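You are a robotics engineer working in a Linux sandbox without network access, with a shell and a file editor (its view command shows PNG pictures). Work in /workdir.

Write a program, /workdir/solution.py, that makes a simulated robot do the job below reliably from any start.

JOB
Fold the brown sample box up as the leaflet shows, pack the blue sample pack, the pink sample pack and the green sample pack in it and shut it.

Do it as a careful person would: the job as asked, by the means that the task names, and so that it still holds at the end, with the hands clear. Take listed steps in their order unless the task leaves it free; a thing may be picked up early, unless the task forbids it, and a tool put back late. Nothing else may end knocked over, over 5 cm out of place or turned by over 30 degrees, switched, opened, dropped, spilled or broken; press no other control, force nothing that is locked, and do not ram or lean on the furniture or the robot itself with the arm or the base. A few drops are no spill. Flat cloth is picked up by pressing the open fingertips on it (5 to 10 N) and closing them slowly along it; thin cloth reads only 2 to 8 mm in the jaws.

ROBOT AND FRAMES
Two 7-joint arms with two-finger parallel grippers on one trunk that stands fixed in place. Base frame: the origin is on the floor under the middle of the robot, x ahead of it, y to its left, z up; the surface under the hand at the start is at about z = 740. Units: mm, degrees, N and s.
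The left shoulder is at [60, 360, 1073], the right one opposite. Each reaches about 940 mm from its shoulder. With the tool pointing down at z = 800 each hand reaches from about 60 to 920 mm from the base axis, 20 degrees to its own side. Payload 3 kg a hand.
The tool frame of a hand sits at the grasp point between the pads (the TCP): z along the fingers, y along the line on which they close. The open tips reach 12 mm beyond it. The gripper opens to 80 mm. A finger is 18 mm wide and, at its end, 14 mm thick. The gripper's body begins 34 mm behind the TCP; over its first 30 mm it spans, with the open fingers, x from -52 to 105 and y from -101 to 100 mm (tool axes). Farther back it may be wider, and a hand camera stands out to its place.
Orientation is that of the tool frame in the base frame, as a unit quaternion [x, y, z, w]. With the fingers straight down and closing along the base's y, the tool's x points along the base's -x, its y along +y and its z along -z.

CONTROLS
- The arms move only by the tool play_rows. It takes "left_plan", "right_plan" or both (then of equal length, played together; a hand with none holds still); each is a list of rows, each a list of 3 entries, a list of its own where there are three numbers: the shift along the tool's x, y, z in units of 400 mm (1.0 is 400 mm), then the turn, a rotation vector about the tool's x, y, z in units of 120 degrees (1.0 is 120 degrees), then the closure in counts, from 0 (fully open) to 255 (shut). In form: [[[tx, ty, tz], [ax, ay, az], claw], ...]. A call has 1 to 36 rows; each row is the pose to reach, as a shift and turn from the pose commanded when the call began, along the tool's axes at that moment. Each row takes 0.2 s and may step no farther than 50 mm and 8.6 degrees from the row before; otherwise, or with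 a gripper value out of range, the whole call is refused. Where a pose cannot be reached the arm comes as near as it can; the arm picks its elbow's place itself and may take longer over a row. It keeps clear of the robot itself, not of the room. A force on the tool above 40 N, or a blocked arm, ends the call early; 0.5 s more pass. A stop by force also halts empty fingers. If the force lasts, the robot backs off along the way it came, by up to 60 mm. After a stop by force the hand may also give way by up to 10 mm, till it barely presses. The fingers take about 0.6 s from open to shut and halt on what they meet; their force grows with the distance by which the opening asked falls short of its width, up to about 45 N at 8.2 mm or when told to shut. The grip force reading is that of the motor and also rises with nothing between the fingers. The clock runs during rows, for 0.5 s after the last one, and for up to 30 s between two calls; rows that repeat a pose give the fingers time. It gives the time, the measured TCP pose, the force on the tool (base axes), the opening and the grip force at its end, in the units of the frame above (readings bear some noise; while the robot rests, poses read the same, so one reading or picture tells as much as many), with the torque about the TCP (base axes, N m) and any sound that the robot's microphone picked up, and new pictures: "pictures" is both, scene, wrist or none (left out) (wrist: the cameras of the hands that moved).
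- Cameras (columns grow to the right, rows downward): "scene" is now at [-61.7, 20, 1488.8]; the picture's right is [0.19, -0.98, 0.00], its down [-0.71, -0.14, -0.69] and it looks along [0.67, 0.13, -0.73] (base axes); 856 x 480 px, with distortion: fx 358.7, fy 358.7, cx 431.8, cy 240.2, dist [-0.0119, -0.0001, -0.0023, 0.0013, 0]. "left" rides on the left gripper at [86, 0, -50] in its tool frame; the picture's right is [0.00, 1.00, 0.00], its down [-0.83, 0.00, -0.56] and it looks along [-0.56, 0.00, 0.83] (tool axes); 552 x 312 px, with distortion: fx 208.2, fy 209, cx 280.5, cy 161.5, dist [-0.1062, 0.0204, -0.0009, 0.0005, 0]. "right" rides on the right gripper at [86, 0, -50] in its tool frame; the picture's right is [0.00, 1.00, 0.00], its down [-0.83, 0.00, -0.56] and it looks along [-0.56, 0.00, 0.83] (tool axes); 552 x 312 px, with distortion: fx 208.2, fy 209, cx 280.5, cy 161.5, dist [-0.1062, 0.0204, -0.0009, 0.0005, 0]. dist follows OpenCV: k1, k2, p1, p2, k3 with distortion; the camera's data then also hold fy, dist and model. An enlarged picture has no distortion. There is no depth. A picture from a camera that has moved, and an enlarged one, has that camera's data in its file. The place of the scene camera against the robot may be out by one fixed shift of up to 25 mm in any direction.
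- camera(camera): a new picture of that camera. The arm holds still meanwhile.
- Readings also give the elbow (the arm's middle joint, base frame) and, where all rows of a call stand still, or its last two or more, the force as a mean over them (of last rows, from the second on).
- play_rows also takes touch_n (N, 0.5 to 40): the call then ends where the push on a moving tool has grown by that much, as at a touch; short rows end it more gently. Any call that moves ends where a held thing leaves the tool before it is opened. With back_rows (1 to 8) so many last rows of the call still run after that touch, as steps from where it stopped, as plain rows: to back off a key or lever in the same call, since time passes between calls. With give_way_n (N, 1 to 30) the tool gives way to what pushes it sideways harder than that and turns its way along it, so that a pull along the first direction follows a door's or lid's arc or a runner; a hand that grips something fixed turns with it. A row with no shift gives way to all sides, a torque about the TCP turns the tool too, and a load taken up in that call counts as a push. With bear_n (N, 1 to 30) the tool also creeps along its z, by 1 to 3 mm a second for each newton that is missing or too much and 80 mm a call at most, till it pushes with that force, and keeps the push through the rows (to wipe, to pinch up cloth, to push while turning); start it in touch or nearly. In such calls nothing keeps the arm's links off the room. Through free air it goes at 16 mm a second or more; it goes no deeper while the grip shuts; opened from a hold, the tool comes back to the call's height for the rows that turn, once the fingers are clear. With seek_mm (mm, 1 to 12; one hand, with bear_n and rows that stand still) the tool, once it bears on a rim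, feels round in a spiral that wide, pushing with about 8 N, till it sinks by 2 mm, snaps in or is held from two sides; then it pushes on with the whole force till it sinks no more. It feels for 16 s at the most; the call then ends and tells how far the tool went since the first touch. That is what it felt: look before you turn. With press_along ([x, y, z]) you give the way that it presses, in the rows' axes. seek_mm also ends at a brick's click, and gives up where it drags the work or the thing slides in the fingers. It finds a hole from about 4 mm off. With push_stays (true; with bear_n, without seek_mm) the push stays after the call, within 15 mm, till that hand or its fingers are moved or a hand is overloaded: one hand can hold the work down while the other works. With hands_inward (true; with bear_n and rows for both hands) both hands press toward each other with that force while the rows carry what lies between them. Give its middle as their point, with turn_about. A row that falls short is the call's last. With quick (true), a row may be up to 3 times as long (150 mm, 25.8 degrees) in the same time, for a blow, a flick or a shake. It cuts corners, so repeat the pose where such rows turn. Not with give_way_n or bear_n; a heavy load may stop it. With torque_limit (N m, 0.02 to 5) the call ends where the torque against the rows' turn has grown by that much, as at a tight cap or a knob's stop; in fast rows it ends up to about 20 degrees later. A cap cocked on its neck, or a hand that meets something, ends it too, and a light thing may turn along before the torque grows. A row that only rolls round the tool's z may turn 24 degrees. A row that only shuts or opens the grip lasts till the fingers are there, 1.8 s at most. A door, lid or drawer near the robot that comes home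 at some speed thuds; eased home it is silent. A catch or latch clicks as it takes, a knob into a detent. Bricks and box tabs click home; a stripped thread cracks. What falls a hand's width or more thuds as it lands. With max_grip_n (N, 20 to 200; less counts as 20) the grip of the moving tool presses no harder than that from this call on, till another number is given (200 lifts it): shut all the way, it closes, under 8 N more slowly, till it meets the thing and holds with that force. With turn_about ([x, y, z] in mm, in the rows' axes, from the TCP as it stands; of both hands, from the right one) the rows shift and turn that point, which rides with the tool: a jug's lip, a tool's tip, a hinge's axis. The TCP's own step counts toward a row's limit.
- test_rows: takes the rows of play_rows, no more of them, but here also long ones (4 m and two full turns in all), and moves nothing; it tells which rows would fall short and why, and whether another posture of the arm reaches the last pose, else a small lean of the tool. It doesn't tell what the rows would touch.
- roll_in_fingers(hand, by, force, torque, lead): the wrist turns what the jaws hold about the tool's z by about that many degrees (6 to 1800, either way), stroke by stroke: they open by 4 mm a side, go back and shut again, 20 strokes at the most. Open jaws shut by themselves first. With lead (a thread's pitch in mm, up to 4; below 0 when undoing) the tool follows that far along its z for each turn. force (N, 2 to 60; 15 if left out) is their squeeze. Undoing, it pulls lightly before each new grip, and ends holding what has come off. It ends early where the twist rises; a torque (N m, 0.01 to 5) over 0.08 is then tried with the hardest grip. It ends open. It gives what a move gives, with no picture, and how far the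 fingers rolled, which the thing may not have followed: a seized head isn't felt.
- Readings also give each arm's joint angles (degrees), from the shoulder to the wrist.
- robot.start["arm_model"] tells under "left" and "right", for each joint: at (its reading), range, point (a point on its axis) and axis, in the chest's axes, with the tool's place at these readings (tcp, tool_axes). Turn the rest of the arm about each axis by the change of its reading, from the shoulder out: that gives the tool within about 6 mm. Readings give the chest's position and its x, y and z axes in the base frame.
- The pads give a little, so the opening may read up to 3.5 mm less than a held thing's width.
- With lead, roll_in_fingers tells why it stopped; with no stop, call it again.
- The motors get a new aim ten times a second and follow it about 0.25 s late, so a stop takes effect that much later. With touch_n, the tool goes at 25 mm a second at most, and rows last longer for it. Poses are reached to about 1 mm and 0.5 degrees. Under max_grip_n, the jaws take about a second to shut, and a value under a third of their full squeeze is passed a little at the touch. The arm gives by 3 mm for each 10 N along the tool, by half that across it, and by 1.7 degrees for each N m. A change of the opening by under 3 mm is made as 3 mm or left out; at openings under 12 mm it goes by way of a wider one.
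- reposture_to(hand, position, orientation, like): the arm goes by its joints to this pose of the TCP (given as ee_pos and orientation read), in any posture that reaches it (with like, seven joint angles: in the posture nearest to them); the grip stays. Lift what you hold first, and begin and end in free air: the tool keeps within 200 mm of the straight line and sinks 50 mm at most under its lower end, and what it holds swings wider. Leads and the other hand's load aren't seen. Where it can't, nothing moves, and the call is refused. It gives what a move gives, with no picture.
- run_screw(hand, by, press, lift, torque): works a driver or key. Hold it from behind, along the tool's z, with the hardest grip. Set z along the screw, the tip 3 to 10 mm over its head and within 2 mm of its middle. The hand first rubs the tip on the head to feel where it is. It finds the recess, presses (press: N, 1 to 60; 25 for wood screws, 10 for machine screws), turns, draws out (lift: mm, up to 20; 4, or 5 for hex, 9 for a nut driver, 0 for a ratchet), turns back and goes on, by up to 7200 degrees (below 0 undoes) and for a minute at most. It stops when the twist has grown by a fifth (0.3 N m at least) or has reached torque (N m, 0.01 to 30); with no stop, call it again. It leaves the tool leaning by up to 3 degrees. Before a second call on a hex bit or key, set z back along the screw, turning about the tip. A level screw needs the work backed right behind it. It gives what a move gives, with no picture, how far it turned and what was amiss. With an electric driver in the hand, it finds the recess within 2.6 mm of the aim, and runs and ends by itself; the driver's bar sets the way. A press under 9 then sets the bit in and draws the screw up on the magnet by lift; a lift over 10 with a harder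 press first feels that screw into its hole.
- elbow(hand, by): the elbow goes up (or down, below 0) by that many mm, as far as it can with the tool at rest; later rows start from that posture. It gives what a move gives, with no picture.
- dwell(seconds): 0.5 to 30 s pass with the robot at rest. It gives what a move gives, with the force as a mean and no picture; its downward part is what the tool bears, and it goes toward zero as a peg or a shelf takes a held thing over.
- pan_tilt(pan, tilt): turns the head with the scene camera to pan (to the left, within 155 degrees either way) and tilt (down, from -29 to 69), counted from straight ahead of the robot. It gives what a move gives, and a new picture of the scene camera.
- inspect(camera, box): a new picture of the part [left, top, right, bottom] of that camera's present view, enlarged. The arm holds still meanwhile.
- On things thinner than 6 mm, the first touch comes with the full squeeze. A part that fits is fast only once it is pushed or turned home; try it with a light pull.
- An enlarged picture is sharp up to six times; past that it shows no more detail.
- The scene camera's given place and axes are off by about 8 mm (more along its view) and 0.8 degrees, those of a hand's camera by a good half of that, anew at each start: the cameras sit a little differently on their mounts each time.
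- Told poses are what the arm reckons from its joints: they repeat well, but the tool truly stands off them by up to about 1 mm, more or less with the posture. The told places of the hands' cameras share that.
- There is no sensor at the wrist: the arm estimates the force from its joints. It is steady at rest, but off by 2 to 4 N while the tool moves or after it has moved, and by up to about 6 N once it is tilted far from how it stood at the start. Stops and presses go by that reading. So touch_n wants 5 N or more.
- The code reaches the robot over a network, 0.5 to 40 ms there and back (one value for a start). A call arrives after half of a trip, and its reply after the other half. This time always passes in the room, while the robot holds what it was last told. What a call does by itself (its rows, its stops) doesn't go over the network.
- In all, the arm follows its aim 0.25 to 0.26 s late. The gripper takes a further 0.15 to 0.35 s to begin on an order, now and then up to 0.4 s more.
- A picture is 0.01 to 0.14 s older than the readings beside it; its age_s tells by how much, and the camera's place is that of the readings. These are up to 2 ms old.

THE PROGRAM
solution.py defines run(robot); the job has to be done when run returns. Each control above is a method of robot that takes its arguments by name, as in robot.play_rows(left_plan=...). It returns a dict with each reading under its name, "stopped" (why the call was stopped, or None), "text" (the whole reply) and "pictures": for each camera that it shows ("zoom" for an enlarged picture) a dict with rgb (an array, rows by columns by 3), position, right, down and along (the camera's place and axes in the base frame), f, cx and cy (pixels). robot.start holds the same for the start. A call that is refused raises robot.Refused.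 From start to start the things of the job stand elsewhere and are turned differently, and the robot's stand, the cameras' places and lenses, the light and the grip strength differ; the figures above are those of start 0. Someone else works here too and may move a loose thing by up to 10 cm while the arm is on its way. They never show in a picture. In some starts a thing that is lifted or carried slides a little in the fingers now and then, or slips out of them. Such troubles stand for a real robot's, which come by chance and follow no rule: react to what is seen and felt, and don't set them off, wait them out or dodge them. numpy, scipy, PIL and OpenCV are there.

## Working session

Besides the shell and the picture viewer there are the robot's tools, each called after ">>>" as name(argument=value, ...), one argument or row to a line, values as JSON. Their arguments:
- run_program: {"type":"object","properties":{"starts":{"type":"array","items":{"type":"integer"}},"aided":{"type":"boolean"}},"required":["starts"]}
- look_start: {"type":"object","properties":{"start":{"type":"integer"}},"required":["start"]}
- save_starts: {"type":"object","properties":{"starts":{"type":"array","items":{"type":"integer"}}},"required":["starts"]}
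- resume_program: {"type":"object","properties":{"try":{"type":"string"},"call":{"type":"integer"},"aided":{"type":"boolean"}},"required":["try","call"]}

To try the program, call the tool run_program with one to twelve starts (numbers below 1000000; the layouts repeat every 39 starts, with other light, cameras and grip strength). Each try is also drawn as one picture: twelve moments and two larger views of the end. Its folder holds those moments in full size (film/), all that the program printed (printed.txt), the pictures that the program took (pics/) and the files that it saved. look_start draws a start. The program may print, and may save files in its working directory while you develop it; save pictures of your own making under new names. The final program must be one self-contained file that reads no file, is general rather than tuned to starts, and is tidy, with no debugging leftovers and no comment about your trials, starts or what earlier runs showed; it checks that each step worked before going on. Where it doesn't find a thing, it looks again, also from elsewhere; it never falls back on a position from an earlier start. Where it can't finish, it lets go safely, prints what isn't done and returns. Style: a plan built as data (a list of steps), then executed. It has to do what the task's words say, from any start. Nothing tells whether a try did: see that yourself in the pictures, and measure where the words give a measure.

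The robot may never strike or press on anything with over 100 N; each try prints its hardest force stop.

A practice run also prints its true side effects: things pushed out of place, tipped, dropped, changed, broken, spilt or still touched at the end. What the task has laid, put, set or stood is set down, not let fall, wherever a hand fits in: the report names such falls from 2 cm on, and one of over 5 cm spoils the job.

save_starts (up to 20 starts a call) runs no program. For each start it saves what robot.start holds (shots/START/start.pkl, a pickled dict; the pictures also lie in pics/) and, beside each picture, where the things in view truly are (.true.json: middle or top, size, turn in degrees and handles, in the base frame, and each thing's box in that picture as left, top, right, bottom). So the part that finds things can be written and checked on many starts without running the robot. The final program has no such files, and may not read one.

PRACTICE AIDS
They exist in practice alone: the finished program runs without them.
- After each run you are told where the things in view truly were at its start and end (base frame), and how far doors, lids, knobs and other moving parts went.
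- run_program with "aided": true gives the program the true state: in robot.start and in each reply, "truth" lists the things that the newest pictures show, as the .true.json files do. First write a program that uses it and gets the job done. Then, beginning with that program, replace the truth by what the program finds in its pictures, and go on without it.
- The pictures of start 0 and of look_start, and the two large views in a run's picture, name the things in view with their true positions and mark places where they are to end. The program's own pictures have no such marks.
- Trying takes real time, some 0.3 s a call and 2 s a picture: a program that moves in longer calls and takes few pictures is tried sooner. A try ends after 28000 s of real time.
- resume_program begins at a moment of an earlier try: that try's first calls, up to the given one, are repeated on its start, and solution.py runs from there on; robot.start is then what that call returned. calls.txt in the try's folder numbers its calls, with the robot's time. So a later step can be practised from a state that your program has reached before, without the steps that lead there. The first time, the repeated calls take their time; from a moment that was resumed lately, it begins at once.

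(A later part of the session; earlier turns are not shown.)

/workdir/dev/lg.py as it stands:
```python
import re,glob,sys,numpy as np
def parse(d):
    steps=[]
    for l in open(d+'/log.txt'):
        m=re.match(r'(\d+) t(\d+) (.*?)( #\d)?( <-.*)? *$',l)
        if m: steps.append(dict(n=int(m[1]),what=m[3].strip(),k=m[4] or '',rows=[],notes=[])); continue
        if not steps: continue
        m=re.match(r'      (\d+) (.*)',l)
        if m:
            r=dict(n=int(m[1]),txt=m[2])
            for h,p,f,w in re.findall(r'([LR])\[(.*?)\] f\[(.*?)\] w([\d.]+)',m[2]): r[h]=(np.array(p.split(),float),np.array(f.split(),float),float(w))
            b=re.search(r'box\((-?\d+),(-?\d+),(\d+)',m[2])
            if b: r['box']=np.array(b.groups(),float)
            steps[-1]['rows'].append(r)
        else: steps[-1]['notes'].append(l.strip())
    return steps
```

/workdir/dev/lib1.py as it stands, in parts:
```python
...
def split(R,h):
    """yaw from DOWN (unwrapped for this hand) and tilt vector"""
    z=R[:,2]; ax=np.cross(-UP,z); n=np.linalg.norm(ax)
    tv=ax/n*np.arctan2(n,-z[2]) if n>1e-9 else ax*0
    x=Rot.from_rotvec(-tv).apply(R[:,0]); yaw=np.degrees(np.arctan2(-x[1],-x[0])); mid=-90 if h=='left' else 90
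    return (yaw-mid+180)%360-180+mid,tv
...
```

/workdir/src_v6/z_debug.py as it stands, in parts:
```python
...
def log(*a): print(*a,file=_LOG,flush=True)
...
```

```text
truly, parts that move: brown sample box right side turns from 90 (shut) to 0 (open) degrees: 0 at the start, 0 to 138.5 on the way, 89.6 at the end; brown sample box right back ear turns from 90 (shut) to 0 (open) degrees: 0 at the start, -8.2 to 162 on the way, 89.4 at the end; brown sample box right front ear turns from 90 (shut) to 0 (open) degrees: -0 at the start, -8.2 to 137 on the way, 89.6 at the end; brown sample box back wall turns from 90 (shut) to 0 (open) degrees: -0 at the start, -0.3 to 90.5 on the way, 87.6 at the end; brown sample box right lid wing turns from 90 (shut) to 0 (open) degrees: 0 at the start, -1.7 to 158.9 on the way, 91.5 at the end; brown sample box front wall turns from 90 (shut) to 0 (open) degrees: -0 at the start, -0.4 to 90.8 on the way, 89.5 at the end; brown sample box inner wall turns from 90 (shut) to 0 (open) degrees: 0 at the start, -0.1 to 111.7 on the way, 96.6 at the end; brown sample box wall top turns from 90 (shut) to 0 (open) degrees: -0 at the start, -0.4 to 88.1 on the way, 82.5 at the end

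start 48: the program ran to its end; ended at 735 s after 375 calls; force stops 0; side effects: none; picture: runs/101_start48/film.png
truly, at the start (base frame, mm): brown sample box middle [560.0, -22.0, 741.0], turned 169.0 degrees; blue sample pack middle [555.0, 391.0, 749.0], turned -125.0 degrees; brown sample box inside top [560.0, -24.0, 743.0], turned 169.0 degrees; pink sample pack middle [591.0, 249.0, 749.0], turned -105.0 degrees; green sample pack middle [691.0, 360.0, 749.0], turned -7.0 degrees; brown sample box right side middle [447.0, 0.0, 741.0], turned to 0.0 degrees (shut 90.0, open 0.0); brown sample box right back ear middle [427.0, -103.0, 741.0], turned to 0.0 degrees (shut 90.0, open 0.0); brown sample box inner wall middle [591.0, 135.0, 741.0], turned to 0.0 degrees (shut 90.0, open 0.0); brown sample box right front ear middle [467.0, 106.0, 741.0], turned to -0.0 degrees (shut 90.0, open 0.0); brown sample box back wall middle [540.0, -126.0, 741.0], turned to -0.0 degrees (shut 90.0, open 0.0); brown sample box wall top middle [586.0, 109.0, 741.0], turned to -0.0 degrees (shut 90.0, open 0.0); brown sample box right lid wing middle [416.0, -207.0, 741.0], turned to 0.0 degrees (shut 90.0, open 0.0); brown sample box front wall middle [581.0, 82.0, 741.0], turned to -0.0 degrees (shut 90.0, open 0.0); brown sample box lid middle [520.0, -225.0, 741.0], turned to 0.0 degrees (shut 90.0, open 0.0); brown sample box left side middle [674.0, -44.0, 741.0], turned to 0.0 degrees (shut 90.0, open 0.0); brown sample box left back ear middle [653.0, -148.0, 741.0], turned to 0.0 degrees (shut 90.0, open 0.0)
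truly, at the end (base frame, mm): brown sample box middle [579.0, -38.0, 741.0], turned 179.0 degrees; blue sample pack middle [634.0, -42.0, 752.0], turned -91.0 degrees; pink sample pack middle [594.0, -46.0, 752.0], turned -91.0 degrees; green sample pack middle [539.0, -40.0, 752.0], turned 88.0 degrees; brown sample box right back ear middle [513.0, -115.0, 766.0], turned to 89.4 degrees (shut 90.0, open 0.0); brown sample box back wall middle [578.0, -121.0, 766.0], turned to 88.0 degrees (shut 90.0, open 0.0)
truly, parts that move: brown sample box right side turns from 90 (shut) to 0 (open) degrees: 0 at the start, 0 to 136.6 on the way, 89.6 at the end; brown sample box right back ear turns from 90 (shut) to 0 (open) degrees: 0 at the start, -4.2 to 167.4 on the way, 89.4 at the end; brown sample box inner wall turns from 90 (shut) to 0 (open) degrees: 0 at the start, 0 to 113.2 on the way, 95.7 at the end; brown sample box right front ear turns from 90 (shut) to 0 (open) degrees: -0 at the start, -4.2 to 137.5 on the way, 89.6 at the end; brown sample box back wall turns from 90 (shut) to 0 (open) degrees: -0 at the start, -1.2 to 90.5 on the way, 88 at the end; brown sample box wall top turns from 90 (shut) to 0 (open) degrees: -0 at the start, -0.4 to 87.5 on the way, 83.4 at the end; brown sample box right lid wing turns from 90 (shut) to 0 (open) degrees: 0 at the start, 0 to 156.9 on the way, 90.1 at the end; brown sample box front wall turns from 90 (shut) to 0 (open) degrees: -0 at the start, -0 to 90.8 on the way, 89.4 at the end
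fold the near wing up: the fingertip has slipped off the edge

start 50: the program ran to its end; ended at 717 s after 374 calls; force stops 0; side effects: none; picture: runs/101_start50/film.png
truly, at the start (base frame, mm): brown sample box middle [646.0, -124.0, 741.0], turned -173.0 degrees; blue sample pack middle [704.0, 147.0, 749.0], turned 156.0 degrees; brown sample box inside top [646.0, -125.0, 743.0], turned -173.0 degrees; pink sample pack middle [503.0, 144.0, 749.0], turned 62.0 degrees; green sample pack middle [616.0, 270.0, 749.0], turned 169.0 degrees; brown sample box back wall middle [659.0, -229.0, 741.0], turned to -0.0 degrees (shut 90.0, open 0.0); brown sample box right back ear middle [544.0, -242.0, 741.0], turned to 0.0 degrees (shut 90.0, open 0.0); brown sample box right side middle [531.0, -137.0, 741.0], turned to 0.0 degrees (shut 90.0, open 0.0); brown sample box left back ear middle [773.0, -214.0, 741.0], turned to 0.0 degrees (shut 90.0, open 0.0); brown sample box left side middle [761.0, -110.0, 741.0], turned to 0.0 degrees (shut 90.0, open 0.0); brown sample box lid middle [671.0, -328.0, 741.0], turned to 0.0 degrees (shut 90.0, open 0.0); brown sample box front wall middle [633.0, -19.0, 741.0], turned to -0.0 degrees (shut 90.0, open 0.0); brown sample box right lid wing middle [566.0, -344.0, 741.0], turned to 0.0 degrees (shut 90.0, open 0.0); brown sample box left lid wing middle [776.0, -319.0, 741.0], turned to 0.0 degrees (shut 90.0, open 0.0); brown sample box wall top middle [630.0, 9.0, 741.0], turned to -0.0 degrees (shut 90.0, open 0.0); brown sample box right front ear middle [518.0, -31.0, 741.0], turned to -0.0 degrees (shut 90.0, open 0.0)
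truly, at the end (base frame, mm): brown sample box middle [551.0, -47.0, 741.0], turned 178.0 degrees; blue sample pack middle [599.0, -53.0, 752.0], turned 88.0 degrees; brown sample box inside top [551.0, -49.0, 743.0], turned 178.0 degrees; pink sample pack middle [559.0, -53.0, 752.0], turned 88.0 degrees; green sample pack middle [510.0, -49.0, 752.0], turned 88.0 degrees; brown sample box right back ear middle [484.0, -123.0, 766.0], turned to 89.6 degrees (shut 90.0, open 0.0); brown sample box back wall middle [549.0, -130.0, 766.0], turned to 87.5 degrees (shut 90.0, open 0.0); brown sample box left back ear middle [613.0, -127.0, 766.0], turned to 89.6 degrees (shut 90.0, open 0.0)
truly, parts that move: brown sample box back wall turns from 90 (shut) to 0 (open) degrees: -0 at the start, -0.1 to 90.5 on the way, 87.5 at the end; brown sample box right back ear turns from 90 (shut) to 0 (open) degrees: 0 at the start, -4.6 to 166 on the way, 89.6 at the end; brown sample box right side turns from 90 (shut) to 0 (open) degrees: 0 at the start, 0 to 136.8 on the way, 89.6 at the end; brown sample box left back ear turns from 90 (shut) to 0 (open) degrees: 0 at the start, -7.3 to 163.2 on the way, 89.6 at the end; brown sample box left side turns from 90 (shut) to 0 (open) degrees: 0 at the start, 0 to 138.1 on the way, 89.6 at the end; brown sample box lid turns from 90 (shut) to 0 (open) degrees: 0 at the start, -1.1 to 94.4 on the way, 94.4 at the end; brown sample box front wall turns from 90 (shut) to 0 (open) degrees: -0 at the start, -0.7 to 90.6 on the way, 89.5 at the end; brown sample box right lid wing turns from 90 (shut) to 0 (open) degrees: 0 at the start, 0 to 156.2 on the way, 89.7 at the end

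start 52: the program ran to its end; ended at 744 s after 385 calls; force stops 0; side effects: none; picture: runs/101_start52/film.png
truly, at the start (base frame, mm): brown sample box middle [579.0, -84.0, 741.0], turned -157.0 degrees; blue sample pack middle [512.0, 269.0, 749.0], turned 145.0 degrees; brown sample box inside top [579.0, -86.0, 743.0], turned -157.0 degrees; pink sample pack middle [672.0, 154.0, 749.0], turned 31.0 degrees; green sample pack middle [683.0, 275.0, 749.0], turned -28.0 degrees; brown sample box right side middle [472.0, -130.0, 741.0], turned to 0.0 degrees (shut 90.0, open 0.0); brown sample box back wall middle [621.0, -181.0, 741.0], turned to -0.0 degrees (shut 90.0, open 0.0); brown sample box right back ear middle [515.0, -227.0, 741.0], turned to 0.0 degrees (shut 90.0, open 0.0); brown sample box front wall middle [536.0, 13.0, 741.0], turned to -0.0 degrees (shut 90.0, open 0.0); brown sample box right front ear middle [430.0, -32.0, 741.0], turned to -0.0 degrees (shut 90.0, open 0.0); brown sample box left side middle [685.0, -38.0, 741.0], turned to 0.0 degrees (shut 90.0, open 0.0); brown sample box wall top middle [525.0, 38.0, 741.0], turned to -0.0 degrees (shut 90.0, open 0.0); brown sample box left back ear middle [726.0, -135.0, 741.0], turned to 0.0 degrees (shut 90.0, open 0.0); brown sample box lid middle [661.0, -273.0, 741.0], turned to 0.0 degrees (shut 90.0, open 0.0); brown sample box right lid wing middle [565.0, -318.0, 741.0], turned to 0.0 degrees (shut 90.0, open 0.0); brown sample box inner wall middle [515.0, 63.0, 741.0], turned to 0.0 degrees (shut 90.0, open 0.0)
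truly, at the end (base frame, mm): brown sample box middle [532.0, -40.0, 741.0], turned 179.0 degrees; blue sample pack middle [581.0, -40.0, 752.0], turned 91.0 degrees; pink sample pack middle [541.0, -41.0, 752.0], turned 91.0 degrees; green sample pack middle [490.0, -37.0, 752.0], turned -93.0 degrees; brown sample box back wall middle [530.0, -123.0, 766.0], turned to 87.6 degrees (shut 90.0, open 0.0); brown sample box left back ear middle [594.0, -120.0, 766.0], turned to 89.6 degrees (shut 90.0, open 0.0)
truly, parts that move: brown sample box right side turns from 90 (shut) to 0 (open) degrees: 0 at the start, 0 to 138 on the way, 89.6 at the end; brown sample box back wall turns from 90 (shut) to 0 (open) degrees: -0 at the start, -0.7 to 90.5 on the way, 87.6 at the end; brown sample box right back ear turns from 90 (shut) to 0 (open) degrees: 0 at the start, -7.2 to 166.3 on the way, 89.7 at the end; brown sample box front wall turns from 90 (shut) to 0 (open) degrees: -0 at the start, -1.5 to 90.8 on the way, 89.4 at the end; brown sample box right front ear turns from 90 (shut) to 0 (open) degrees: -0 at the start, -7.3 to 137.2 on the way, 89.6 at the end; brown sample box left side turns from 90 (shut) to 0 (open) degrees: 0 at the start, 0 to 138.4 on the way, 89.6 at the end; brown sample box wall top turns from 90 (shut) to 0 (open) degrees: -0 at the start, -0.3 to 88 on the way, 83.9 at the end; brown sample box left back ear turns from 90 (shut) to 0 (open) degrees: 0 at the start, -8 to 163.2 on the way, 89.6 at the end
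fold the near side up: the fingertip has slipped off the edge

start 53: the program ran to its end; ended at 835 s after 438 calls; force stops 0; side effects: none; picture: runs/101_start53/film.png
truly, at the start (base frame, mm): brown sample box middle [647.0, -249.0, 741.0], turned -150.0 degrees; blue sample pack middle [610.0, 35.0, 749.0], turned -66.0 degrees; brown sample box inside top [647.0, -250.0, 743.0], turned -150.0 degrees; pink sample pack middle [507.0, 4.0, 749.0], turned -113.0 degrees; green sample pack middle [763.0, 69.0, 749.0], turned -140.0 degrees; brown sample box right side middle [547.0, -307.0, 741.0], turned to 0.0 degrees (shut 90.0, open 0.0); brown sample box right back ear middle [600.0, -398.0, 741.0], turned to 0.0 degrees (shut 90.0, open 0.0); brown sample box back wall middle [700.0, -340.0, 741.0], turned to -0.0 degrees (shut 90.0, open 0.0); brown sample box right front ear middle [493.0, -214.0, 741.0], turned to -0.0 degrees (shut 90.0, open 0.0); brown sample box front wall middle [593.0, -157.0, 741.0], turned to -0.0 degrees (shut 90.0, open 0.0); brown sample box wall top middle [579.0, -134.0, 741.0], turned to -0.0 degrees (shut 90.0, open 0.0); brown sample box left side middle [746.0, -190.0, 741.0], turned to 0.0 degrees (shut 90.0, open 0.0); brown sample box inner wall middle [566.0, -111.0, 741.0], turned to 0.0 degrees (shut 90.0, open 0.0); brown sample box right lid wing middle [661.0, -483.0, 741.0], turned to 0.0 degrees (shut 90.0, open 0.0); brown sample box left back ear middle [799.0, -281.0, 741.0], turned to 0.0 degrees (shut 90.0, open 0.0); brown sample box lid middle [751.0, -427.0, 741.0], turned to 0.0 degrees (shut 90.0, open 0.0)
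truly, at the end (base frame, mm): brown sample box middle [568.0, -41.0, 741.0], turned 179.0 degrees; blue sample pack middle [623.0, -45.0, 752.0], turned -91.0 degrees; brown sample box inside top [568.0, -42.0, 743.0], turned 179.0 degrees; pink sample pack middle [580.0, -43.0, 752.0], turned -90.0 degrees; green sample pack middle [526.0, -43.0, 752.0], turned -92.0 degrees; brown sample box back wall middle [567.0, -123.0, 766.0], turned to 87.6 degrees (shut 90.0, open 0.0); brown sample box left back ear middle [632.0, -120.0, 766.0], turned to 89.4 degrees (shut 90.0, open 0.0)
truly, parts that move: brown sample box right side turns from 90 (shut) to 0 (open) degrees: 0 at the start, 0 to 137.7 on the way, 89.6 at the end; brown sample box right back ear turns from 90 (shut) to 0 (open) degrees: 0 at the start, -6.6 to 170.2 on the way, 89.8 at the end; brown sample box back wall turns from 90 (shut) to 0 (open) degrees: -0 at the start, -1.4 to 90.5 on the way, 87.6 at the end; brown sample box right front ear turns from 90 (shut) to 0 (open) degrees: -0 at the start, -6.6 to 137.8 on the way, 89.6 at the end; brown sample box front wall turns from 90 (shut) to 0 (open) degrees: -0 at the start, -1.9 to 90.9 on the way, 89.5 at the end; brown sample box wall top turns from 90 (shut) to 0 (open) degrees: -0 at the start, -0.4 to 87.7 on the way, 82.4 at the end; brown sample box left side turns from 90 (shut) to 0 (open) degrees: 0 at the start, 0 to 138.1 on the way, 89.6 at the end; brown sample box inner wall turns from 90 (shut) to 0 (open) degrees: 0 at the start, 0 to 115 on the way, 96.7 at the end
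fold the near wing up: the fingertip has slipped off the edge

start 55: the program ran to its end; ended at 698 s after 360 calls; force stops 0; side effects: none; picture: runs/101_start55/film.png
truly, at the start (base frame, mm): brown sample box middle [552.0, -36.0, 741.0], turned -165.0 degrees; blue sample pack middle [769.0, 324.0, 749.0], turned 145.0 degrees; brown sample box inside top [553.0, -38.0, 743.0], turned -165.0 degrees; pink sample pack middle [573.0, 260.0, 749.0], turned -120.0 degrees; green sample pack middle [710.0, 202.0, 749.0], turned 154.0 degrees; brown sample box lid middle [605.0, -236.0, 741.0], turned to 0.0 degrees (shut 90.0, open 0.0); brown sample box left lid wing middle [708.0, -211.0, 741.0], turned to 0.0 degrees (shut 90.0, open 0.0); brown sample box back wall middle [579.0, -138.0, 741.0], turned to -0.0 degrees (shut 90.0, open 0.0); brown sample box left back ear middle [691.0, -108.0, 741.0], turned to 0.0 degrees (shut 90.0, open 0.0); brown sample box lid flap middle [630.0, -328.0, 741.0], turned to 0.0 degrees (shut 90.0, open 0.0); brown sample box right lid wing middle [504.0, -266.0, 741.0], turned to 0.0 degrees (shut 90.0, open 0.0); brown sample box inner wall middle [511.0, 118.0, 741.0], turned to 0.0 degrees (shut 90.0, open 0.0); brown sample box right back ear middle [468.0, -168.0, 741.0], turned to 0.0 degrees (shut 90.0, open 0.0); brown sample box left side middle [664.0, -6.0, 741.0], turned to 0.0 degrees (shut 90.0, open 0.0); brown sample box wall top middle [518.0, 92.0, 741.0], turned to -0.0 degrees (shut 90.0, open 0.0); brown sample box left front ear middle [636.0, 97.0, 741.0], turned to -0.0 degrees (shut 90.0, open 0.0)
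truly, at the end (base frame, mm): brown sample box middle [579.0, -42.0, 741.0], turned 178.0 degrees; blue sample pack middle [629.0, -47.0, 752.0], turned 87.0 degrees; pink sample pack middle [589.0, -46.0, 752.0], turned -93.0 degrees; green sample pack middle [541.0, -41.0, 752.0], turned 87.0 degrees; brown sample box right back ear middle [512.0, -118.0, 766.0], turned to 89.6 degrees (shut 90.0, open 0.0); brown sample box back wall middle [576.0, -125.0, 766.0], turned to 87.5 degrees (shut 90.0, open 0.0); brown sample box left back ear middle [641.0, -123.0, 766.0], turned to 89.6 degrees (shut 90.0, open 0.0)
truly, parts that move: brown sample box lid turns from 90 (shut) to 0 (open) degrees: 0 at the start, -1 to 94.4 on the way, 94.4 at the end; brown sample box left lid wing turns from 90 (shut) to 0 (open) degrees: 0 at the start, 0 to 159.3 on the way, 91.6 at the end; brown sample box back wall turns from 90 (shut) to 0 (open) degrees: -0 at the start, -0.3 to 90.5 on the way, 87.5 at the end; brown sample box left back ear turns from 90 (shut) to 0 (open) degrees: 0 at the start, -7.7 to 167.7 on the way, 89.6 at the end; brown sample box lid flap turns from 90 (shut) to 0 (open) degrees: 0 at the start, 0 to 104.7 on the way, 84.7 at the end; brown sample box right lid wing turns from 90 (shut) to 0 (open) degrees: 0 at the start, 0 to 156.5 on the way, 90.2 at the end; brown sample box inner wall turns from 90 (shut) to 0 (open) degrees: 0 at the start, -0.2 to 111.8 on the way, 97.1 at the end; brown sample box right back ear turns from 90 (shut) to 0 (open) degrees: 0 at the start, -5.4 to 161.8 on the way, 89.6 at the end
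```

```bash
cd /workdir && ./S 101 | cut -c1-170; grep -n "near wing" runs/101_start46/log.txt | head -3; head -20 runs/101_start46/log.txt | grep edge; awk '/near wing up *$/{f=1} f{print; n++} n>48{exit}' runs/101_start46/log.txt | cut -c1-130
```

```text
== 101_start40 edge 534 left 400 station 614 -40 box(727,-223,174)   b(148,-403,9,69) p(15,-413,9,73) g(-81,-475,9,-74) err(-2.1,-0.2,-0.0)
   337 t658 pack the green pack TROUBLE the green pack is not in the fingers
   362 t702 pack the green pack #2 <- box(648,-38,180) NBE90 FBE85 FW89 WT83 IW96 NW92 FW92 F54 BW32 err(-0.9,-2.4,-0.5)  b(-58,3,12,89) p(-17,6,12,89) g(-107,-259,9,-83)
   last: 390 t744 shut the lid  box(647,-37,180) FW89 WT82 IW97 NW92 FW91 F85 BW88 L95  b(-51,3,12,89) p(-10,6,12,89) g(42,5,12,89) err(-1.0,-1.2,-0.5) F-20 end 408
== 101_start41 edge 442 left 500 station 522 -40 box(622,-61,176)   b(142,-338,9,55) p(-9,-325,9,-12) g(-144,-208,9,-29) err(1.4,-1.6,-0.6)
   last: 343 t674 shut the lid  box(560,-38,179) FW89 WT83 IW96 NW91 FW92 F85 BW88 L94  b(-52,3,12,-90) p(-11,6,12,-90) g(40,2,12,89) err(2.4,-0.6,-0.5) F-11 end 361
== 101_start44 edge 438 left 500 station 570 -40 box(666,-47,197)   b(60,-281,9,22) p(-90,-368,9,-33) g(-210,-338,9,-74) err(0.6,-2.1,0.3)
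   43 t64 fold the near side up TROUBLE the fingertip has slipped off the edge
   61 t93 fold the near side up #2 <- box(666,-45,198)  err(0.4,-2.2,-0.5)
   last: 373 t711 shut the lid  box(575,-48,178) FW90 WT82 IW97 NW90 FW91 F85 BW88 L95  b(-49,4,12,89) p(-8,5,12,89) g(42,1,12,89) err(0.4,-0.8,-0.5) F-7 end 392
== 101_start45 edge 386 left 300 station 531 -45 box(572,-347,216)   b(-147,-237,9,51) p(-408,-193,9,-39) g(-220,-155,9,-48) err(-0.6,0.1,0.1)
   43 t64 clear the packs off the work place #2 <- box(572,-347,216)  err(-0.6,0.1,0.1)  b(-413,-297,9,54) p(-408,-193,9,-39) g(-220,-155,9,-48)
   166 t301 lift the front wall #2 <- box(526,-47,179) NS80 FS79 NFE80 FFE80 NBE81 FBE79 FW12 WT4 err(-2.2,0.8,0.8)
   last: 394 t741 shut the lid  box(529,-44,180) FW89 WT82 IW97 NW91 FW92 F86 BW88 L94  b(-51,5,12,89) p(-10,6,12,89) g(42,3,12,-90) err(-1.5,0.0,-0.4) F-10 end 413
== 101_start46 edge 438 left 352 station 570 -40 box(592,-219,187)   b(-69,-278,9,34) p(-36,-446,9,-83) g(-228,-347,9,-52) err(0.5,-0.6,0.5)
   207 t385 fold the near wing up TROUBLE the fingertip has slipped off the edge
   227 t426 fold the near wing up #2 <- box(573,-53,179,t31) NBE87 FBE87 FW89 WT85 IW94 BW31 err(-0.6,-0.5,0.7)
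   227 t426 fold the near wing up #2 <- box(573, TROUBLE the fingertip has slipped off the edge
   247 t470 fold the near wing up #3 <- box(574,-55,179,t31) NBE87 FBE87 FW89 WT85 IW94 BW31 err(-1.0,0.1,0.7)
   247 t470 fold the near wing up #3 <- box(574, TROUBLE the fingertip has slipped off the edge
   267 t512 fold the near wing up #4 <- box(576,-56,179,t30) NBE87 FBE87 FW89 WT85 IW94 BW30 err(-1.1,0.7,0.3)
   267 t512 fold the near wing up #4 <- box(576, TROUBLE the fingertip has slipped off the edge
   288 t556 fold the near wing up #5 <- box(577,-58,179,t30) NBE87 FBE87 FW89 WT85 IW94 BW31 err(-1.4,0.4,0.3)
   288 t556 fold the near wing up #5 <- box(577, TROUBLE the fingertip has slipped off the edge
   308 t599 fold the near wing up #6 <- box(579,-59,178,t30) NBE87 FBE87 FW89 WT85 IW94 BW30 err(-1.8,0.8,0.9)
   308 t599 fold the near wing up #6 <- box(579, TROUBLE the fingertip has slipped off the edge
   328 t641 fold the near wing up #7 <- box(581,-59,178,t30) NBE87 FBE87 FW89 WT85 IW94 BW30 err(-1.5,0.1,0.4)
   328 t641 fold the near wing up #7 <- box(581, TROUBLE the fingertip has slipped off the edge
   349 t688 fold the near wing up #8 <- box(583,-60,177,t30) NBE87 FBE87 FW89 WT85 IW94 BW30 err(-0.8,-0.0,0.8)
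   349 t688 fold the near wing up #8 <- box(583, TROUBLE the fingertip has slipped off the edge
   349 t688 fold the near wing up #8 <- box(583, FAILED box(584,-62,177,t30) NS89 FS89 NFE90 FFE90 NBE86 FBE87 FW89 WT85 IW94 BW30  err(-1.2,0.2,0.8)
   last: 349 t688 fold the near wing up #8 <- box  box(571,-41,180) FW89 WT86 IW94 BW36  err(0.8,0.2,-0.1) end 370
== 101_start47 edge 390 left 348 station 567 -40 box(636,-311,187)   b(-31,-292,9,55) p(84,-339,9,84) g(-188,-354,9,10) err(0.1,-0.6,0.1)
   43 t63 clear the packs off the work place #2 <- box(636,-311,187)  err(0.1,-0.6,0.1)  b(-31,-292,9,55) p(137,-535,9,83) g(-188,-354,9,10)
   61 t88 clear the packs off the work place #3 <- box(636,-311,187)  err(0.1,-0.6,0.1)  b(-158,-473,9,83) p(137,-535,9,83) g(-188,-354,9,10)
   91 t131 NEED# bring the blank within reach <- box(636,-311,187)  err(0.1,-0.6,0.1)
   last: 408 t769 shut the lid  box(570,-42,179) FW90 WT84 IW96 NW89 FW92 F84 BW88 L94  b(-50,4,12,-90) p(-9,4,12,-90) g(42,3,12,-90) err(0.0,0.1,0.3) F-9 end 427
== 101_start48 edge 390 left 500 station 570 -40 box(560,-22,169)   b(84,-404,9,66) p(21,-272,9,86) g(-56,-400,9,4) err(0.1,0.5,0.1)
   188 t366 fold the near wing up TROUBLE the fingertip has slipped off the edge
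   206 t404 fold the near wing up #2 <- box(573,-51,180,t31) NBE88 FBE86 FW89 WT85 IW94 NW3 BW31 err(-1.5,0.1,0.1)
   last: 356 t693 shut the lid  box(579,-38,179) FW89 WT83 IW96 NW90 FW91 F85 BW88 L94  b(-55,3,12,-90) p(-15,8,12,-90) g(40,3,12,89) err(1.5,0.5,-0.5) F-10 end 375
== 101_start50 edge 390 left 448 station 547 -40 box(646,-124,187)   b(-91,-262,9,-31) p(109,-283,9,55) g(-18,-395,9,-18) err(0.0,-1.1,-0.2)
   last: 355 t676 shut the lid  box(551,-47,178) FW90 WT82 IW97 NW90 FW92 F85 BW88 L94  b(-48,4,12,-90) p(-8,6,12,-90) g(41,3,12,-90) err(1.1,-2.5,-0.1) F-9 end 374
== 101_start51 edge 490 left 352 station 570 -40 box(650,-188,200)   b(-30,-307,9,8) p(-273,-116,9,45) g(-185,-186,9,83) err(2.1,-0.4,0.0)
   43 t65 clear the packs off the work place #2 <- box(650,-188,200)  err(2.1,-0.4,0.0)  b(-81,-426,9,70) p(-273,-116,9,45) g(-185,-186,9,83)
   last: 409 t778 shut the lid  box(606,-38,179) FW90 WT82 IW97 NW92 FW91 F85 BW88 L95  b(-49,0,12,-89) p(-8,2,12,-89) g(39,-0,12,-90) err(2.9,0.5,-0.1) F-9 end 429
== 101_start52 edge 342 left 504 station 532 -40 box(579,-84,203)   b(-76,-351,9,-58) p(-179,-183,9,8) g(-236,-290,9,-51) err(-1.4,0.4,0.5)
   44 t68 fold the near side up TROUBLE the fingertip has slipped off the edge
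   61 t97 fold the near side up #2 <- box(578,-83,204)  err(-1.5,0.4,-0.4)
   last: 366 t703 shut the lid  box(532,-40,179) FW89 WT84 IW95 NW90 FW92 F85 BW88 L95  b(-49,-1,12,-88) p(-9,1,12,-88) g(42,-2,12,88) err(-0.5,-0.4,-0.9) F-11 end 385
== 101_start53 edge 438 left 348 station 570 -40 box(647,-249,210)   b(-110,-264,9,84) p(-5,-289,9,37) g(-259,-217,9,10) err(-1.9,0.2,0.5)
   43 t64 clear the packs off the work place #2 <- box(647,-249,210)  err(-1.9,0.2,0.5)  b(-110,-264,9,84) p(-96,-495,9,60) g(-259,-217,9,10)
   61 t89 clear the packs off the work place #3 <- box(647,-249,210)  err(-1.9,0.2,0.5)  b(-259,-386,9,60) p(-96,-495,9,60) g(-259,-217,9,10)
   245 t454 fold the near wing up TROUBLE the fingertip has slipped off the edge
   266 t497 fold the near wing up #2 <- box(566,-54,180,t31) NBE89 FBE85 FW89 WT85 IW94 BW31 err(-4.0,0.8,0.7)
   last: 419 t793 shut the lid  box(568,-41,179) FW90 WT82 IW97 NW91 FW91 F85 BW88 L95  b(-55,3,12,-90) p(-12,2,12,-89) g(42,3,12,89) err(-1.2,0.6,0.0) F-15 end 438
== 101_start55 edge 390 left 504 station 570 -40 box(552,-36,195)   b(-303,-292,9,-50) p(-97,-280,9,45) g(-214,-189,9,-41) err(2.2,0.8,-0.3)
   last: 341 t656 shut the lid  box(579,-42,178) FW90 WT82 IW97 NW90 FW92 F85 BW88 L94  b(-50,3,12,89) p(-10,4,12,89) g(38,0,12,89) err(4.1,-0.2,-0.8) F-4 end 360
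168:207 t385 fold the near wing up 
185:227 t426 fold the near wing up #2 <- box(573,-53,179,t31) NS89 FS89 NFE90 FFE90 NBE87 FBE87 FW89 WT85 IW94 BW31 err(-0.6,-0.5,0.7) 
202:247 t470 fold the near wing up #3 <- box(574,-55,179,t31) NS89 FS89 NFE90 FFE90 NBE87 FBE87 FW89 WT85 IW94 BW31 err(-1.0,0.1,0.7) 
edge 438 left 352 station 570 -40 box(592,-219,187)   b(-69,-278,9,34) p(-36,-446,9,-83) g(-228,-347,9,-52) err(0.5,-0.6,0.5) 
207 t385 fold the near wing up 
      208 R[-44.6 183.0 177.5] f[-0.4 0.8 -0.1] w0.0 g24 box(571,-41,180) NS89 FS89 NFE90 FFE90 NBE88 FBE88 FW89 WT86 IW94 BW36
      210 R[-44.9 261.6 23.6] f[-1.3 0.7 -0.1] w0.0 g25 box(571,-53,180,t31) NS89 FS89 NFE90 FFE90 NBE87 FBE87 FW89 WT86 IW94 BW31
      211 L[145.8 217.8 20.2] f[1.4 0.6 1.3] w0.0 g22 box(571,-53,180,t31) NS89 FS89 NFE90 FFE90 NBE87 FBE87 FW89 WT86 IW94 BW31
      212 L[104.8 217.6 20.2] f[2.0 0.6 0.8] w0.0 g22 box(571,-53,180,t31) NS89 FS89 NFE90 FFE90 NBE87 FBE87 FW89 WT86 IW94 BW31
      213 L[104.9 217.5 17.4] f[2.9 -1.4 5.0] w0.0 g22 box(571,-53,180,t31) NS89 FS89 NFE90 FFE90 NBE87 FBE87 FW89 WT86 IW94 BW31
      214 L[144.7 217.6 20.4] f[1.3 2.6 1.6] w0.0 g22 box(571,-53,180,t31) NS89 FS89 NFE90 FFE90 NBE87 FBE87 FW89 WT86 IW94 BW31
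      215 L[144.9 217.7 15.2] f[2.0 0.6 2.2] w0.0 g22 R[-45.2 261.7 16.8] f[2.5 2.7 14.8] w0.0 g24 box(571,-53,180,t31) NS89 FS89 
      216 R[-45.2 261.8 16.0] f[4.4 3.2 21.0] w0.0 g24 box(571,-53,180,t31) NS89 FS89 NFE90 FFE90 NBE87 FBE87 FW89 WT86 IW94 BW31
      217 R[-45.2 261.8 15.9] f[4.4 3.4 21.7] w0.0 g24 box(571,-53,180,t31) NS89 FS89 NFE90 FFE90 NBE87 FBE87 FW89 WT86 IW94 BW31
      218 L[138.8 217.9 16.1] f[9.8 -1.4 2.7] w0.0 g22 box(571,-53,180,t31) NS89 FS89 NFE90 FFE90 NBE87 FBE87 FW89 WT86 IW94 BW31
      219 L[117.4 217.2 46.6] f[1.0 1.1 2.8] w0.0 g22 box(573,-52,179,t31) NS89 FS89 NFE90 FFE90 NBE87 FBE87 FW89 WT85 IW94 BW31
   TROUBLE the fingertip has slipped off the edge
      220 L[113.1 205.5 104.1] f[1.1 0.1 1.1] w0.0 g22 box(573,-52,179,t31) NS89 FS89 NFE90 FFE90 NBE87 FBE87 FW89 WT85 IW94 BW31
      221 R[-44.8 278.2 64.9] f[-1.0 1.1 -0.6] w0.0 g25 box(573,-53,179,t31) NS89 FS89 NFE90 FFE90 NBE87 FBE87 FW89 WT85 IW94 BW31
      222 L[103.7 -540.6 190.3] f[0.3 0.9 1.6] w0.0 g22 box(573,-53,179,t31) NS89 FS89 NFE90 FFE90 NBE87 FBE87 FW89 WT85 IW94 BW31
      223 R[100.7 459.5 190.1] f[-0.1 -0.4 0.9] w0.0 g24 box(573,-53,179,t31) NS89 FS89 NFE90 FFE90 NBE87 FBE87 FW89 WT85 IW94 BW3
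227 t426 fold the near wing up #2 <- box(573,-53,179,t31) NS89 FS89 NFE90 FFE90 NBE87 FBE87 FW89 WT85 IW94 BW31 err(-0.6,-0.5,0.7)
      228 R[-45.2 184.3 177.6] f[-1.6 0.9 -0.7] w0.0 g24 box(573,-53,179,t31) NS89 FS89 NFE90 FFE90 NBE87 FBE87 FW89 WT85 IW94 BW3
      230 R[-45.2 262.6 23.7] f[-1.1 0.6 0.5] w0.0 g24 box(573,-53,179,t31) NS89 FS89 NFE90 FFE90 NBE87 FBE87 FW89 WT85 IW94 BW31
      231 L[145.0 218.2 20.7] f[2.8 -0.3 2.2] w0.0 g22 box(573,-53,179,t31) NS89 FS89 NFE90 FFE90 NBE87 FBE87 FW89 WT85 IW94 BW31
      232 L[104.7 217.1 19.9] f[1.5 0.0 2.1] w0.0 g22 box(573,-53,179,t31) NS89 FS89 NFE90 FFE90 NBE87 FBE87 FW89 WT85 IW94 BW31
      233 L[104.2 218.0 17.4] f[2.0 -1.7 5.7] w0.0 g22 box(573,-54,179,t31) NS89 FS89 NFE90 FFE90 NBE87 FBE87 FW89 WT85 IW94 BW31
      234 L[145.1 218.3 20.1] f[1.1 -0.4 1.2] w0.0 g22 box(573,-54,179,t31) NS89 FS89 NFE90 FFE90 NBE87 FBE87 FW89 WT85 IW94 BW31
      235 L[145.4 217.9 15.4] f[1.8 0.7 1.2] w0.0 g22 R[-44.7 262.6 17.1] f[2.0 2.5 12.9] w0.0 g24 box(573,-54,179,t31) NS89 FS89 
      236 R[-45.1 262.3 16.1] f[4.1 2.9 19.6] w0.0 g24 box(573,-54,179,t31) NS89 FS89 NFE90 FFE90 NBE87 FBE87 FW89 WT85 IW94 BW31
      237 R[-45.1 262.3 15.7] f[4.9 3.0 22.4] w0.0 g24 box(573,-54,179,t31) NS89 FS89 NFE90 FFE90 NBE87 FBE87 FW89 WT85 IW94 BW31
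      238 L[138.6 217.8 16.1] f[9.4 -4.5 3.1] w0.0 g22 box(573,-54,179,t31) NS89 FS89 NFE90 FFE90 NBE87 FBE87 FW89 WT85 IW94 BW31
      239 L[117.8 217.1 46.4] f[1.6 0.5 0.3] w0.0 g22 box(574,-54,179,t31) NS89 FS89 NFE90 FFE90 NBE87 FBE87 FW89 WT85 IW94 BW31
   TROUBLE the fingertip has slipped off the edge
      240 L[113.2 206.0 104.8] f[0.9 1.3 0.2] w0.0 g22 box(574,-54,179,t31) NS89 FS89 NFE90 FFE90 NBE87 FBE87 FW89 WT85 IW94 BW31
      241 R[-45.0 278.0 63.7] f[-1.7 0.6 -1.2] w0.0 g24 box(574,-55,179,t31) NS89 FS89 NFE90 FFE90 NBE87 FBE87 FW89 WT85 IW94 BW31
      242 L[106.2 -541.8 190.4] f[0.8 1.1 1.5] w0.0 g22 box(574,-55,179,t31) NS89 FS89 NFE90 FFE90 NBE87 FBE87 FW89 WT85 IW94 BW31
      243 R[100.0 458.5 190.1] f[-0.8 -0.0 0.2] w0.0 g24 box(574,-55,179,t31) NS89 FS89 NFE90 FFE90 NBE87 FBE87 FW89 WT85 IW94 BW3
247 t470 fold the near wing up #3 <- box(574,-55,179,t31) NS89 FS89 NFE90 FFE90 NBE87 FBE87 FW89 WT85 IW94 BW31 err(-1.0,0.1,0.7) 
      248 R[-45.5 182.9 177.9] f[-0.9 -0.6 0.7] w0.0 g24 box(574,-55,179,t31) NS89 FS89 NFE90 FFE90 NBE87 FBE87 FW89 WT85 IW94 BW3
      250 R[-45.4 261.0 23.8] f[-0.7 0.6 0.2] w0.0 g24 box(574,-55,179,t31) NS89 FS89 NFE90 FFE90 NBE87 FBE87 FW89 WT85 IW94 BW31
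      251 L[145.1 217.7 20.6] f[0.4 1.0 0.1] w0.0 g22 box(574,-55,179,t31) NS89 FS89 NFE90 FFE90 NBE87 FBE87 FW89 WT85 IW94 BW31
      252 L[104.2 217.8 20.0] f[0.4 0.7 2.0] w0.0 g22 box(574,-55,179,t31) NS89 FS89 NFE90 FFE90 NBE87 FBE87 FW89 WT85 IW94 BW31
      253 L[104.5 217.7 17.6] f[1.1 0.3 4.7] w0.0 g22 box(574,-55,179,t31) NS89 FS89 NFE90 FFE90 NBE87 FBE87 FW89 WT85 IW94 BW31
      254 L[144.4 217.6 19.7] f[1.7 1.4 1.0] w0.0 g22 box(574,-55,179,t30) NS89 FS89 NFE90 FFE90 NBE87 FBE87 FW89 WT85 IW94 BW31
      255 L[145.2 217.4 15.4] f[1.8 1.3 2.2] w0.0 g22 R[-45.3 261.7 16.9] f[3.4 2.3 13.3] w0.0 g24 box(574,-55,179,t31) NS89 FS89 
      256 R[-45.2 261.4 16.1] f[5.8 2.6 20.6] w0.0 g24 box(574,-55,179,t31) NS89 FS89 NFE90 FFE90 NBE87 FBE87 FW89 WT85 IW94 BW31
      257 R[-45.2 261.4 15.8] f[6.3 2.9 22.6] w0.0 g24 box(574,-55,179,t31) NS89 FS89 NFE90 FFE90 NBE87 FBE87 FW89 WT85 IW94 BW31
      258 L[138.8 217.3 16.1] f[10.1 -3.5 3.6] w0.0 g22 box(574,-55,179,t31) NS89 FS89 NFE90 FFE90 NBE87 FBE87 FW89 WT85 IW94 BW31
      259 L[117.4 217.5 46.9] f[1.3 0.2 1.5] w0.0 g22 box(576,-54,179,t31) NS89 FS89 NFE90 FFE90 NBE87 FBE87 FW89 WT85 IW94 BW30
   TROUBLE the fingertip has slipped off the edge
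      260 L[114.3 205.1 105.1] f[1.2 2.2 1.1] w0.0 g22 box(576,-54,179,t31) NS89 FS89 NFE90 FFE90 NBE87 FBE87 FW89 WT85 IW94 BW30
      261 R[-44.7 278.1 63.9] f[-1.1 1.3 -0.7] w0.0 g24 box(576,-56,179,t30) NS89 FS89 NFE90 FFE90 NBE87 FBE87 FW89 WT85 IW94 BW30
```

```bash
cd /workdir && cat dev/e1.py; cat > dev/e5.py <<'E'
# raise_edge traces:  e5.py 101 'near wing'
import sys,glob,re
for d in sorted(glob.glob(f'/workdir/runs/{sys.argv[1]}*')):
    L=open(d+'/log.txt').read().split('\n'); edge=[float(l.split()[1]) for l in L if l.startswith('edge')][0]
    n=0
    for i,l in enumerate(L):
        if re.match(r'\d+ t\d+',l) and sys.argv[2] in l:
            n+=1
            if n>2: break
            out=[];j=i+1;bx=None;res=''
            while j<len(L) and L[j].startswith('   ') and not L[j].startswith('    ok'):
                if 'TROUBLE' in L[j]: res=L[j].strip()[8:40]; break
                m=re.search(sys.argv[3] if len(sys.argv)>3 else r'L\[(\S+) (\S+) (\S+)\] f\[(\S+) (\S+) (\S+)\]',L[j])
                b=re.search(r'box\((\d+),(-?\d+),(\d+)',L[j])
                if b and not bx: bx=b.groups()
                if m:
                    v=[float(x) for x in m.groups()]
                    if v[2]<19.3 or (out and out[-1][-1]!='*' and v[2]>35): out.append(f"{v[0]:.1f},{v[2]:.1f}({v[3]:.0f},{v[4]:.0f},{v[5]:.0f})"+('*' if v[2]>35 else ''))
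                    if v[2]>35 and out: res=' '.join(re.findall(r'\b(?:NW|FW|NS)\d+',L[j])[-1:]); 
                    if v[2]>35 and out: break
                j+=1
            print(d[-7:],n,'edge',int(edge),bx,' '.join(out),res)
E
python3 dev/e5.py 101 'near wing'; python3 dev/e5.py 091 'near wing'
```

```text
exec(open('dev/lg.py').read())
np.set_printoptions(precision=1,suppress=True)
for key,ab in (('near side','NS'),('far side','FS'),('lift the front','FW'),('near wing','NW'),('far wing','FW'),('flap','F')):
  print(key)
  for d in sorted(glob.glob(f'runs/{sys.argv[1]}*')):
    for s in parse(d):
        if key in s['what'] and s['rows']:
            R=s['rows']; 
            for i in range(2,len(R)):
                h=[h for h in 'LR' if h in R[i]]
                if len(h)==1 and R[i][h[0]][0][2]>35 and h[0] in R[i-1]:
                    h=h[0]; ang=re.findall(r' '+ab+r'(\d+)',R[i]['txt']); 
                    print('  ',d[-2:],s['k'],h,R[i-1][h][1],'top',R[i][h][1],ang[-1:] ,R[i].get('box',0)-R[0].get('box',0)); break
start40 1 edge 534 ('605', '-43', '180') 144.5,13.4(1,1,2) 136.4,12.3(5,-0,2) 135.3,12.4(7,-1,2) 134.4,11.9(8,-2,1) 133.4,12.1(10,-0,1) 115.9,45.4(10,-6,4)* NW55
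start41 1 edge 442 ('526', '-42', '179') 145.0,13.2(1,1,-3) 138.4,12.2(8,-1,-2) 137.6,11.8(10,-2,-1) 121.7,44.7(11,-4,2)* NW52
start44 1 edge 438 ('569', '-44', '179') 143.8,19.1(-1,-1,1) 105.3,17.7(2,-3,5) 145.4,15.6(-0,-0,0) 138.3,16.2(5,-3,2) 137.6,16.2(7,-3,2) 120.4,46.6(10,-7,4)* NW51
start45 1 edge 386 ('526', '-47', '180') 104.2,17.2(2,-2,4) 144.5,15.0(2,-1,0) 136.4,14.9(4,-2,-1) 136.0,14.9(8,-1,-0) 135.7,14.9(11,-3,0) 118.3,46.6(10,-2,3)* NW53
start46 1 edge 438 ('571', '-41', '180') 104.9,17.4(3,-1,5) 144.9,15.2(2,1,2) 138.8,16.1(10,-1,3) 117.4,46.6(1,1,3)* FW89
start46 2 edge 438 ('573', '-53', '179') 104.2,17.4(2,-2,6) 145.4,15.4(2,1,1) 138.6,16.1(9,-4,3) 117.8,46.4(2,0,0)* FW89
start47 1 edge 390 ('566', '-43', '180') 144.7,14.9(-1,-0,5) 140.3,15.0(3,0,3) 138.6,15.1(9,-3,4) 121.4,45.3(9,-3,3)* NW51
start48 1 edge 390 ('569', '-39', '180') 144.7,14.9(0,1,2) 140.1,14.9(4,1,2) 138.6,14.9(9,-1,2) 117.2,44.9(2,-0,-2)* NW3
start48 2 edge 390 ('573', '-51', '180') 145.1,15.0(1,1,2) 139.9,15.0(5,1,2) 138.3,15.0(10,2,3) 137.9,15.0(12,1,3) 119.9,45.2(10,-1,1)* NW54
start50 1 edge 390 ('545', '-44', '180') 144.3,14.9(-1,-1,7) 139.6,14.9(1,0,3) 138.3,15.0(8,-3,5) 137.8,15.0(10,-1,5) 120.7,45.3(9,-3,4)* NW51
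start51 1 edge 490 ('577', '-39', '180') 144.1,18.9(-1,-0,-1) 144.4,13.6(-1,-0,-2) 138.3,12.6(6,-2,-0) 137.2,11.8(9,-3,0) 119.4,45.4(8,-3,4)* NW56
start52 1 edge 342 ('527', '-41', '180') 144.8,14.9(-1,0,5) 140.3,15.0(2,0,2) 137.8,15.1(6,-1,3) 137.4,15.1(11,-3,4) 120.1,46.0(9,-2,4)* NW52
start53 1 edge 438 ('563', '-40', '181') 104.5,17.4(1,0,5) 144.3,15.2(2,0,-1) 137.0,15.5(6,-1,0) 136.5,15.5(9,-2,1) 115.2,46.0(2,0,-1)* FW89
start53 2 edge 438 ('566', '-54', '180') 104.6,17.5(2,-2,5) 144.8,15.1(2,2,1) 136.7,15.9(6,0,2) 136.0,15.7(10,-2,3) 135.5,15.7(12,0,3) 118.4,46.6(10,-1,2)* NW51
start55 1 edge 390 ('574', '-41', '179') 145.0,19.1(0,1,1) 144.2,15.0(1,-2,4) 139.7,15.1(3,-0,3) 139.3,15.0(10,-3,6) 122.1,45.2(10,-4,4)* NW51
start40 1 edge 534 ('606', '-43', '179') 144.8,13.2(-0,2,2) 135.6,12.5(6,1,1) 134.6,12.3(8,-0,2) 118.0,44.4(10,-3,3)* NW52
start42 1 edge 390 ('568', '-43', '180') 144.9,15.2(2,-3,6) 140.0,15.5(4,-1,3) 137.0,15.5(9,-2,3) 119.7,45.9(10,-7,5)* NW51
start43 1 edge 438 ('567', '-41', '179') 104.5,17.3(2,-2,5) 144.9,15.2(-1,0,-0) 136.6,15.5(6,-2,-0) 135.4,15.5(10,-3,0) 117.6,47.3(8,-5,4)* NW55
start44 1 edge 438 ('568', '-44', '179') 104.6,17.7(2,-3,5) 145.4,16.3(-1,-2,-0) 137.4,16.1(9,-3,1) 119.7,47.3(7,-4,5)* NW53
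start45 1 edge 386 ('520', '-44', '179') 104.7,19.2(1,0,1) 104.5,17.1(2,-2,4) 145.2,15.5(1,-0,0) 136.4,15.1(7,-2,-0) 135.6,14.9(11,-4,1) 118.4,46.6(10,-3,3)* NW54
start46 1 edge 438 ('573', '-40', '180') 145.1,18.9(0,1,2) 104.7,17.5(3,-2,6) 145.2,16.0(1,1,2) 138.5,16.0(10,-1,5) 121.5,47.0(8,-3,4)* NW53
start47 1 edge 390 ('564', '-41', '179') 144.5,15.0(0,-1,6) 139.9,14.9(2,0,2) 137.9,14.8(11,-1,4) 120.7,45.4(9,-3,3)* NW51
start49 1 edge 442 ('574', '-41', '180') 104.6,17.3(1,-0,3) 145.1,15.3(-1,-1,1) 138.4,15.6(8,-2,2) 120.8,46.9(8,-4,3)* NW53
start51 1 edge 486 ('576', '-39', '180') 144.7,13.1(-1,0,-0) 137.6,11.8(9,-1,0) 119.6,45.4(7,-4,3)* NW56
start54 1 edge 246 ('440', '-40', '179') 144.8,14.6(0,-3,4) 140.3,14.7(3,-2,3) 139.5,14.5(11,-2,4) 122.9,45.2(10,-5,4)* NW51
start59 1 edge 534 ('630', '-29', '175') 144.7,12.7(1,1,2) 136.2,12.3(9,-2,2) 135.4,12.2(11,-3,2) 117.6,45.2(10,-2,5)* NW56
```

```bash
cd /workdir && ./mr 101_start46 207 'near wing' "UNTIL='far wing'; SPLIT=[10,30]
_mp=make_plan
def make_plan(job): return [s._replace(tries=1) for s in _mp(job)]" && cat dev/short.sh
```

```text
state of call 207
#!/bin/bash
# verbose log of the newest run without the constant angles
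d=${1:-$(ls -d runs/* | tail -1)}; sed -E 's/ (NS|FS|NFE|FFE)(88|89|90)//g; s/ FW(89|90) WT8. IW9.//' $d/log.txt | cut -c1-${2:-170}
```

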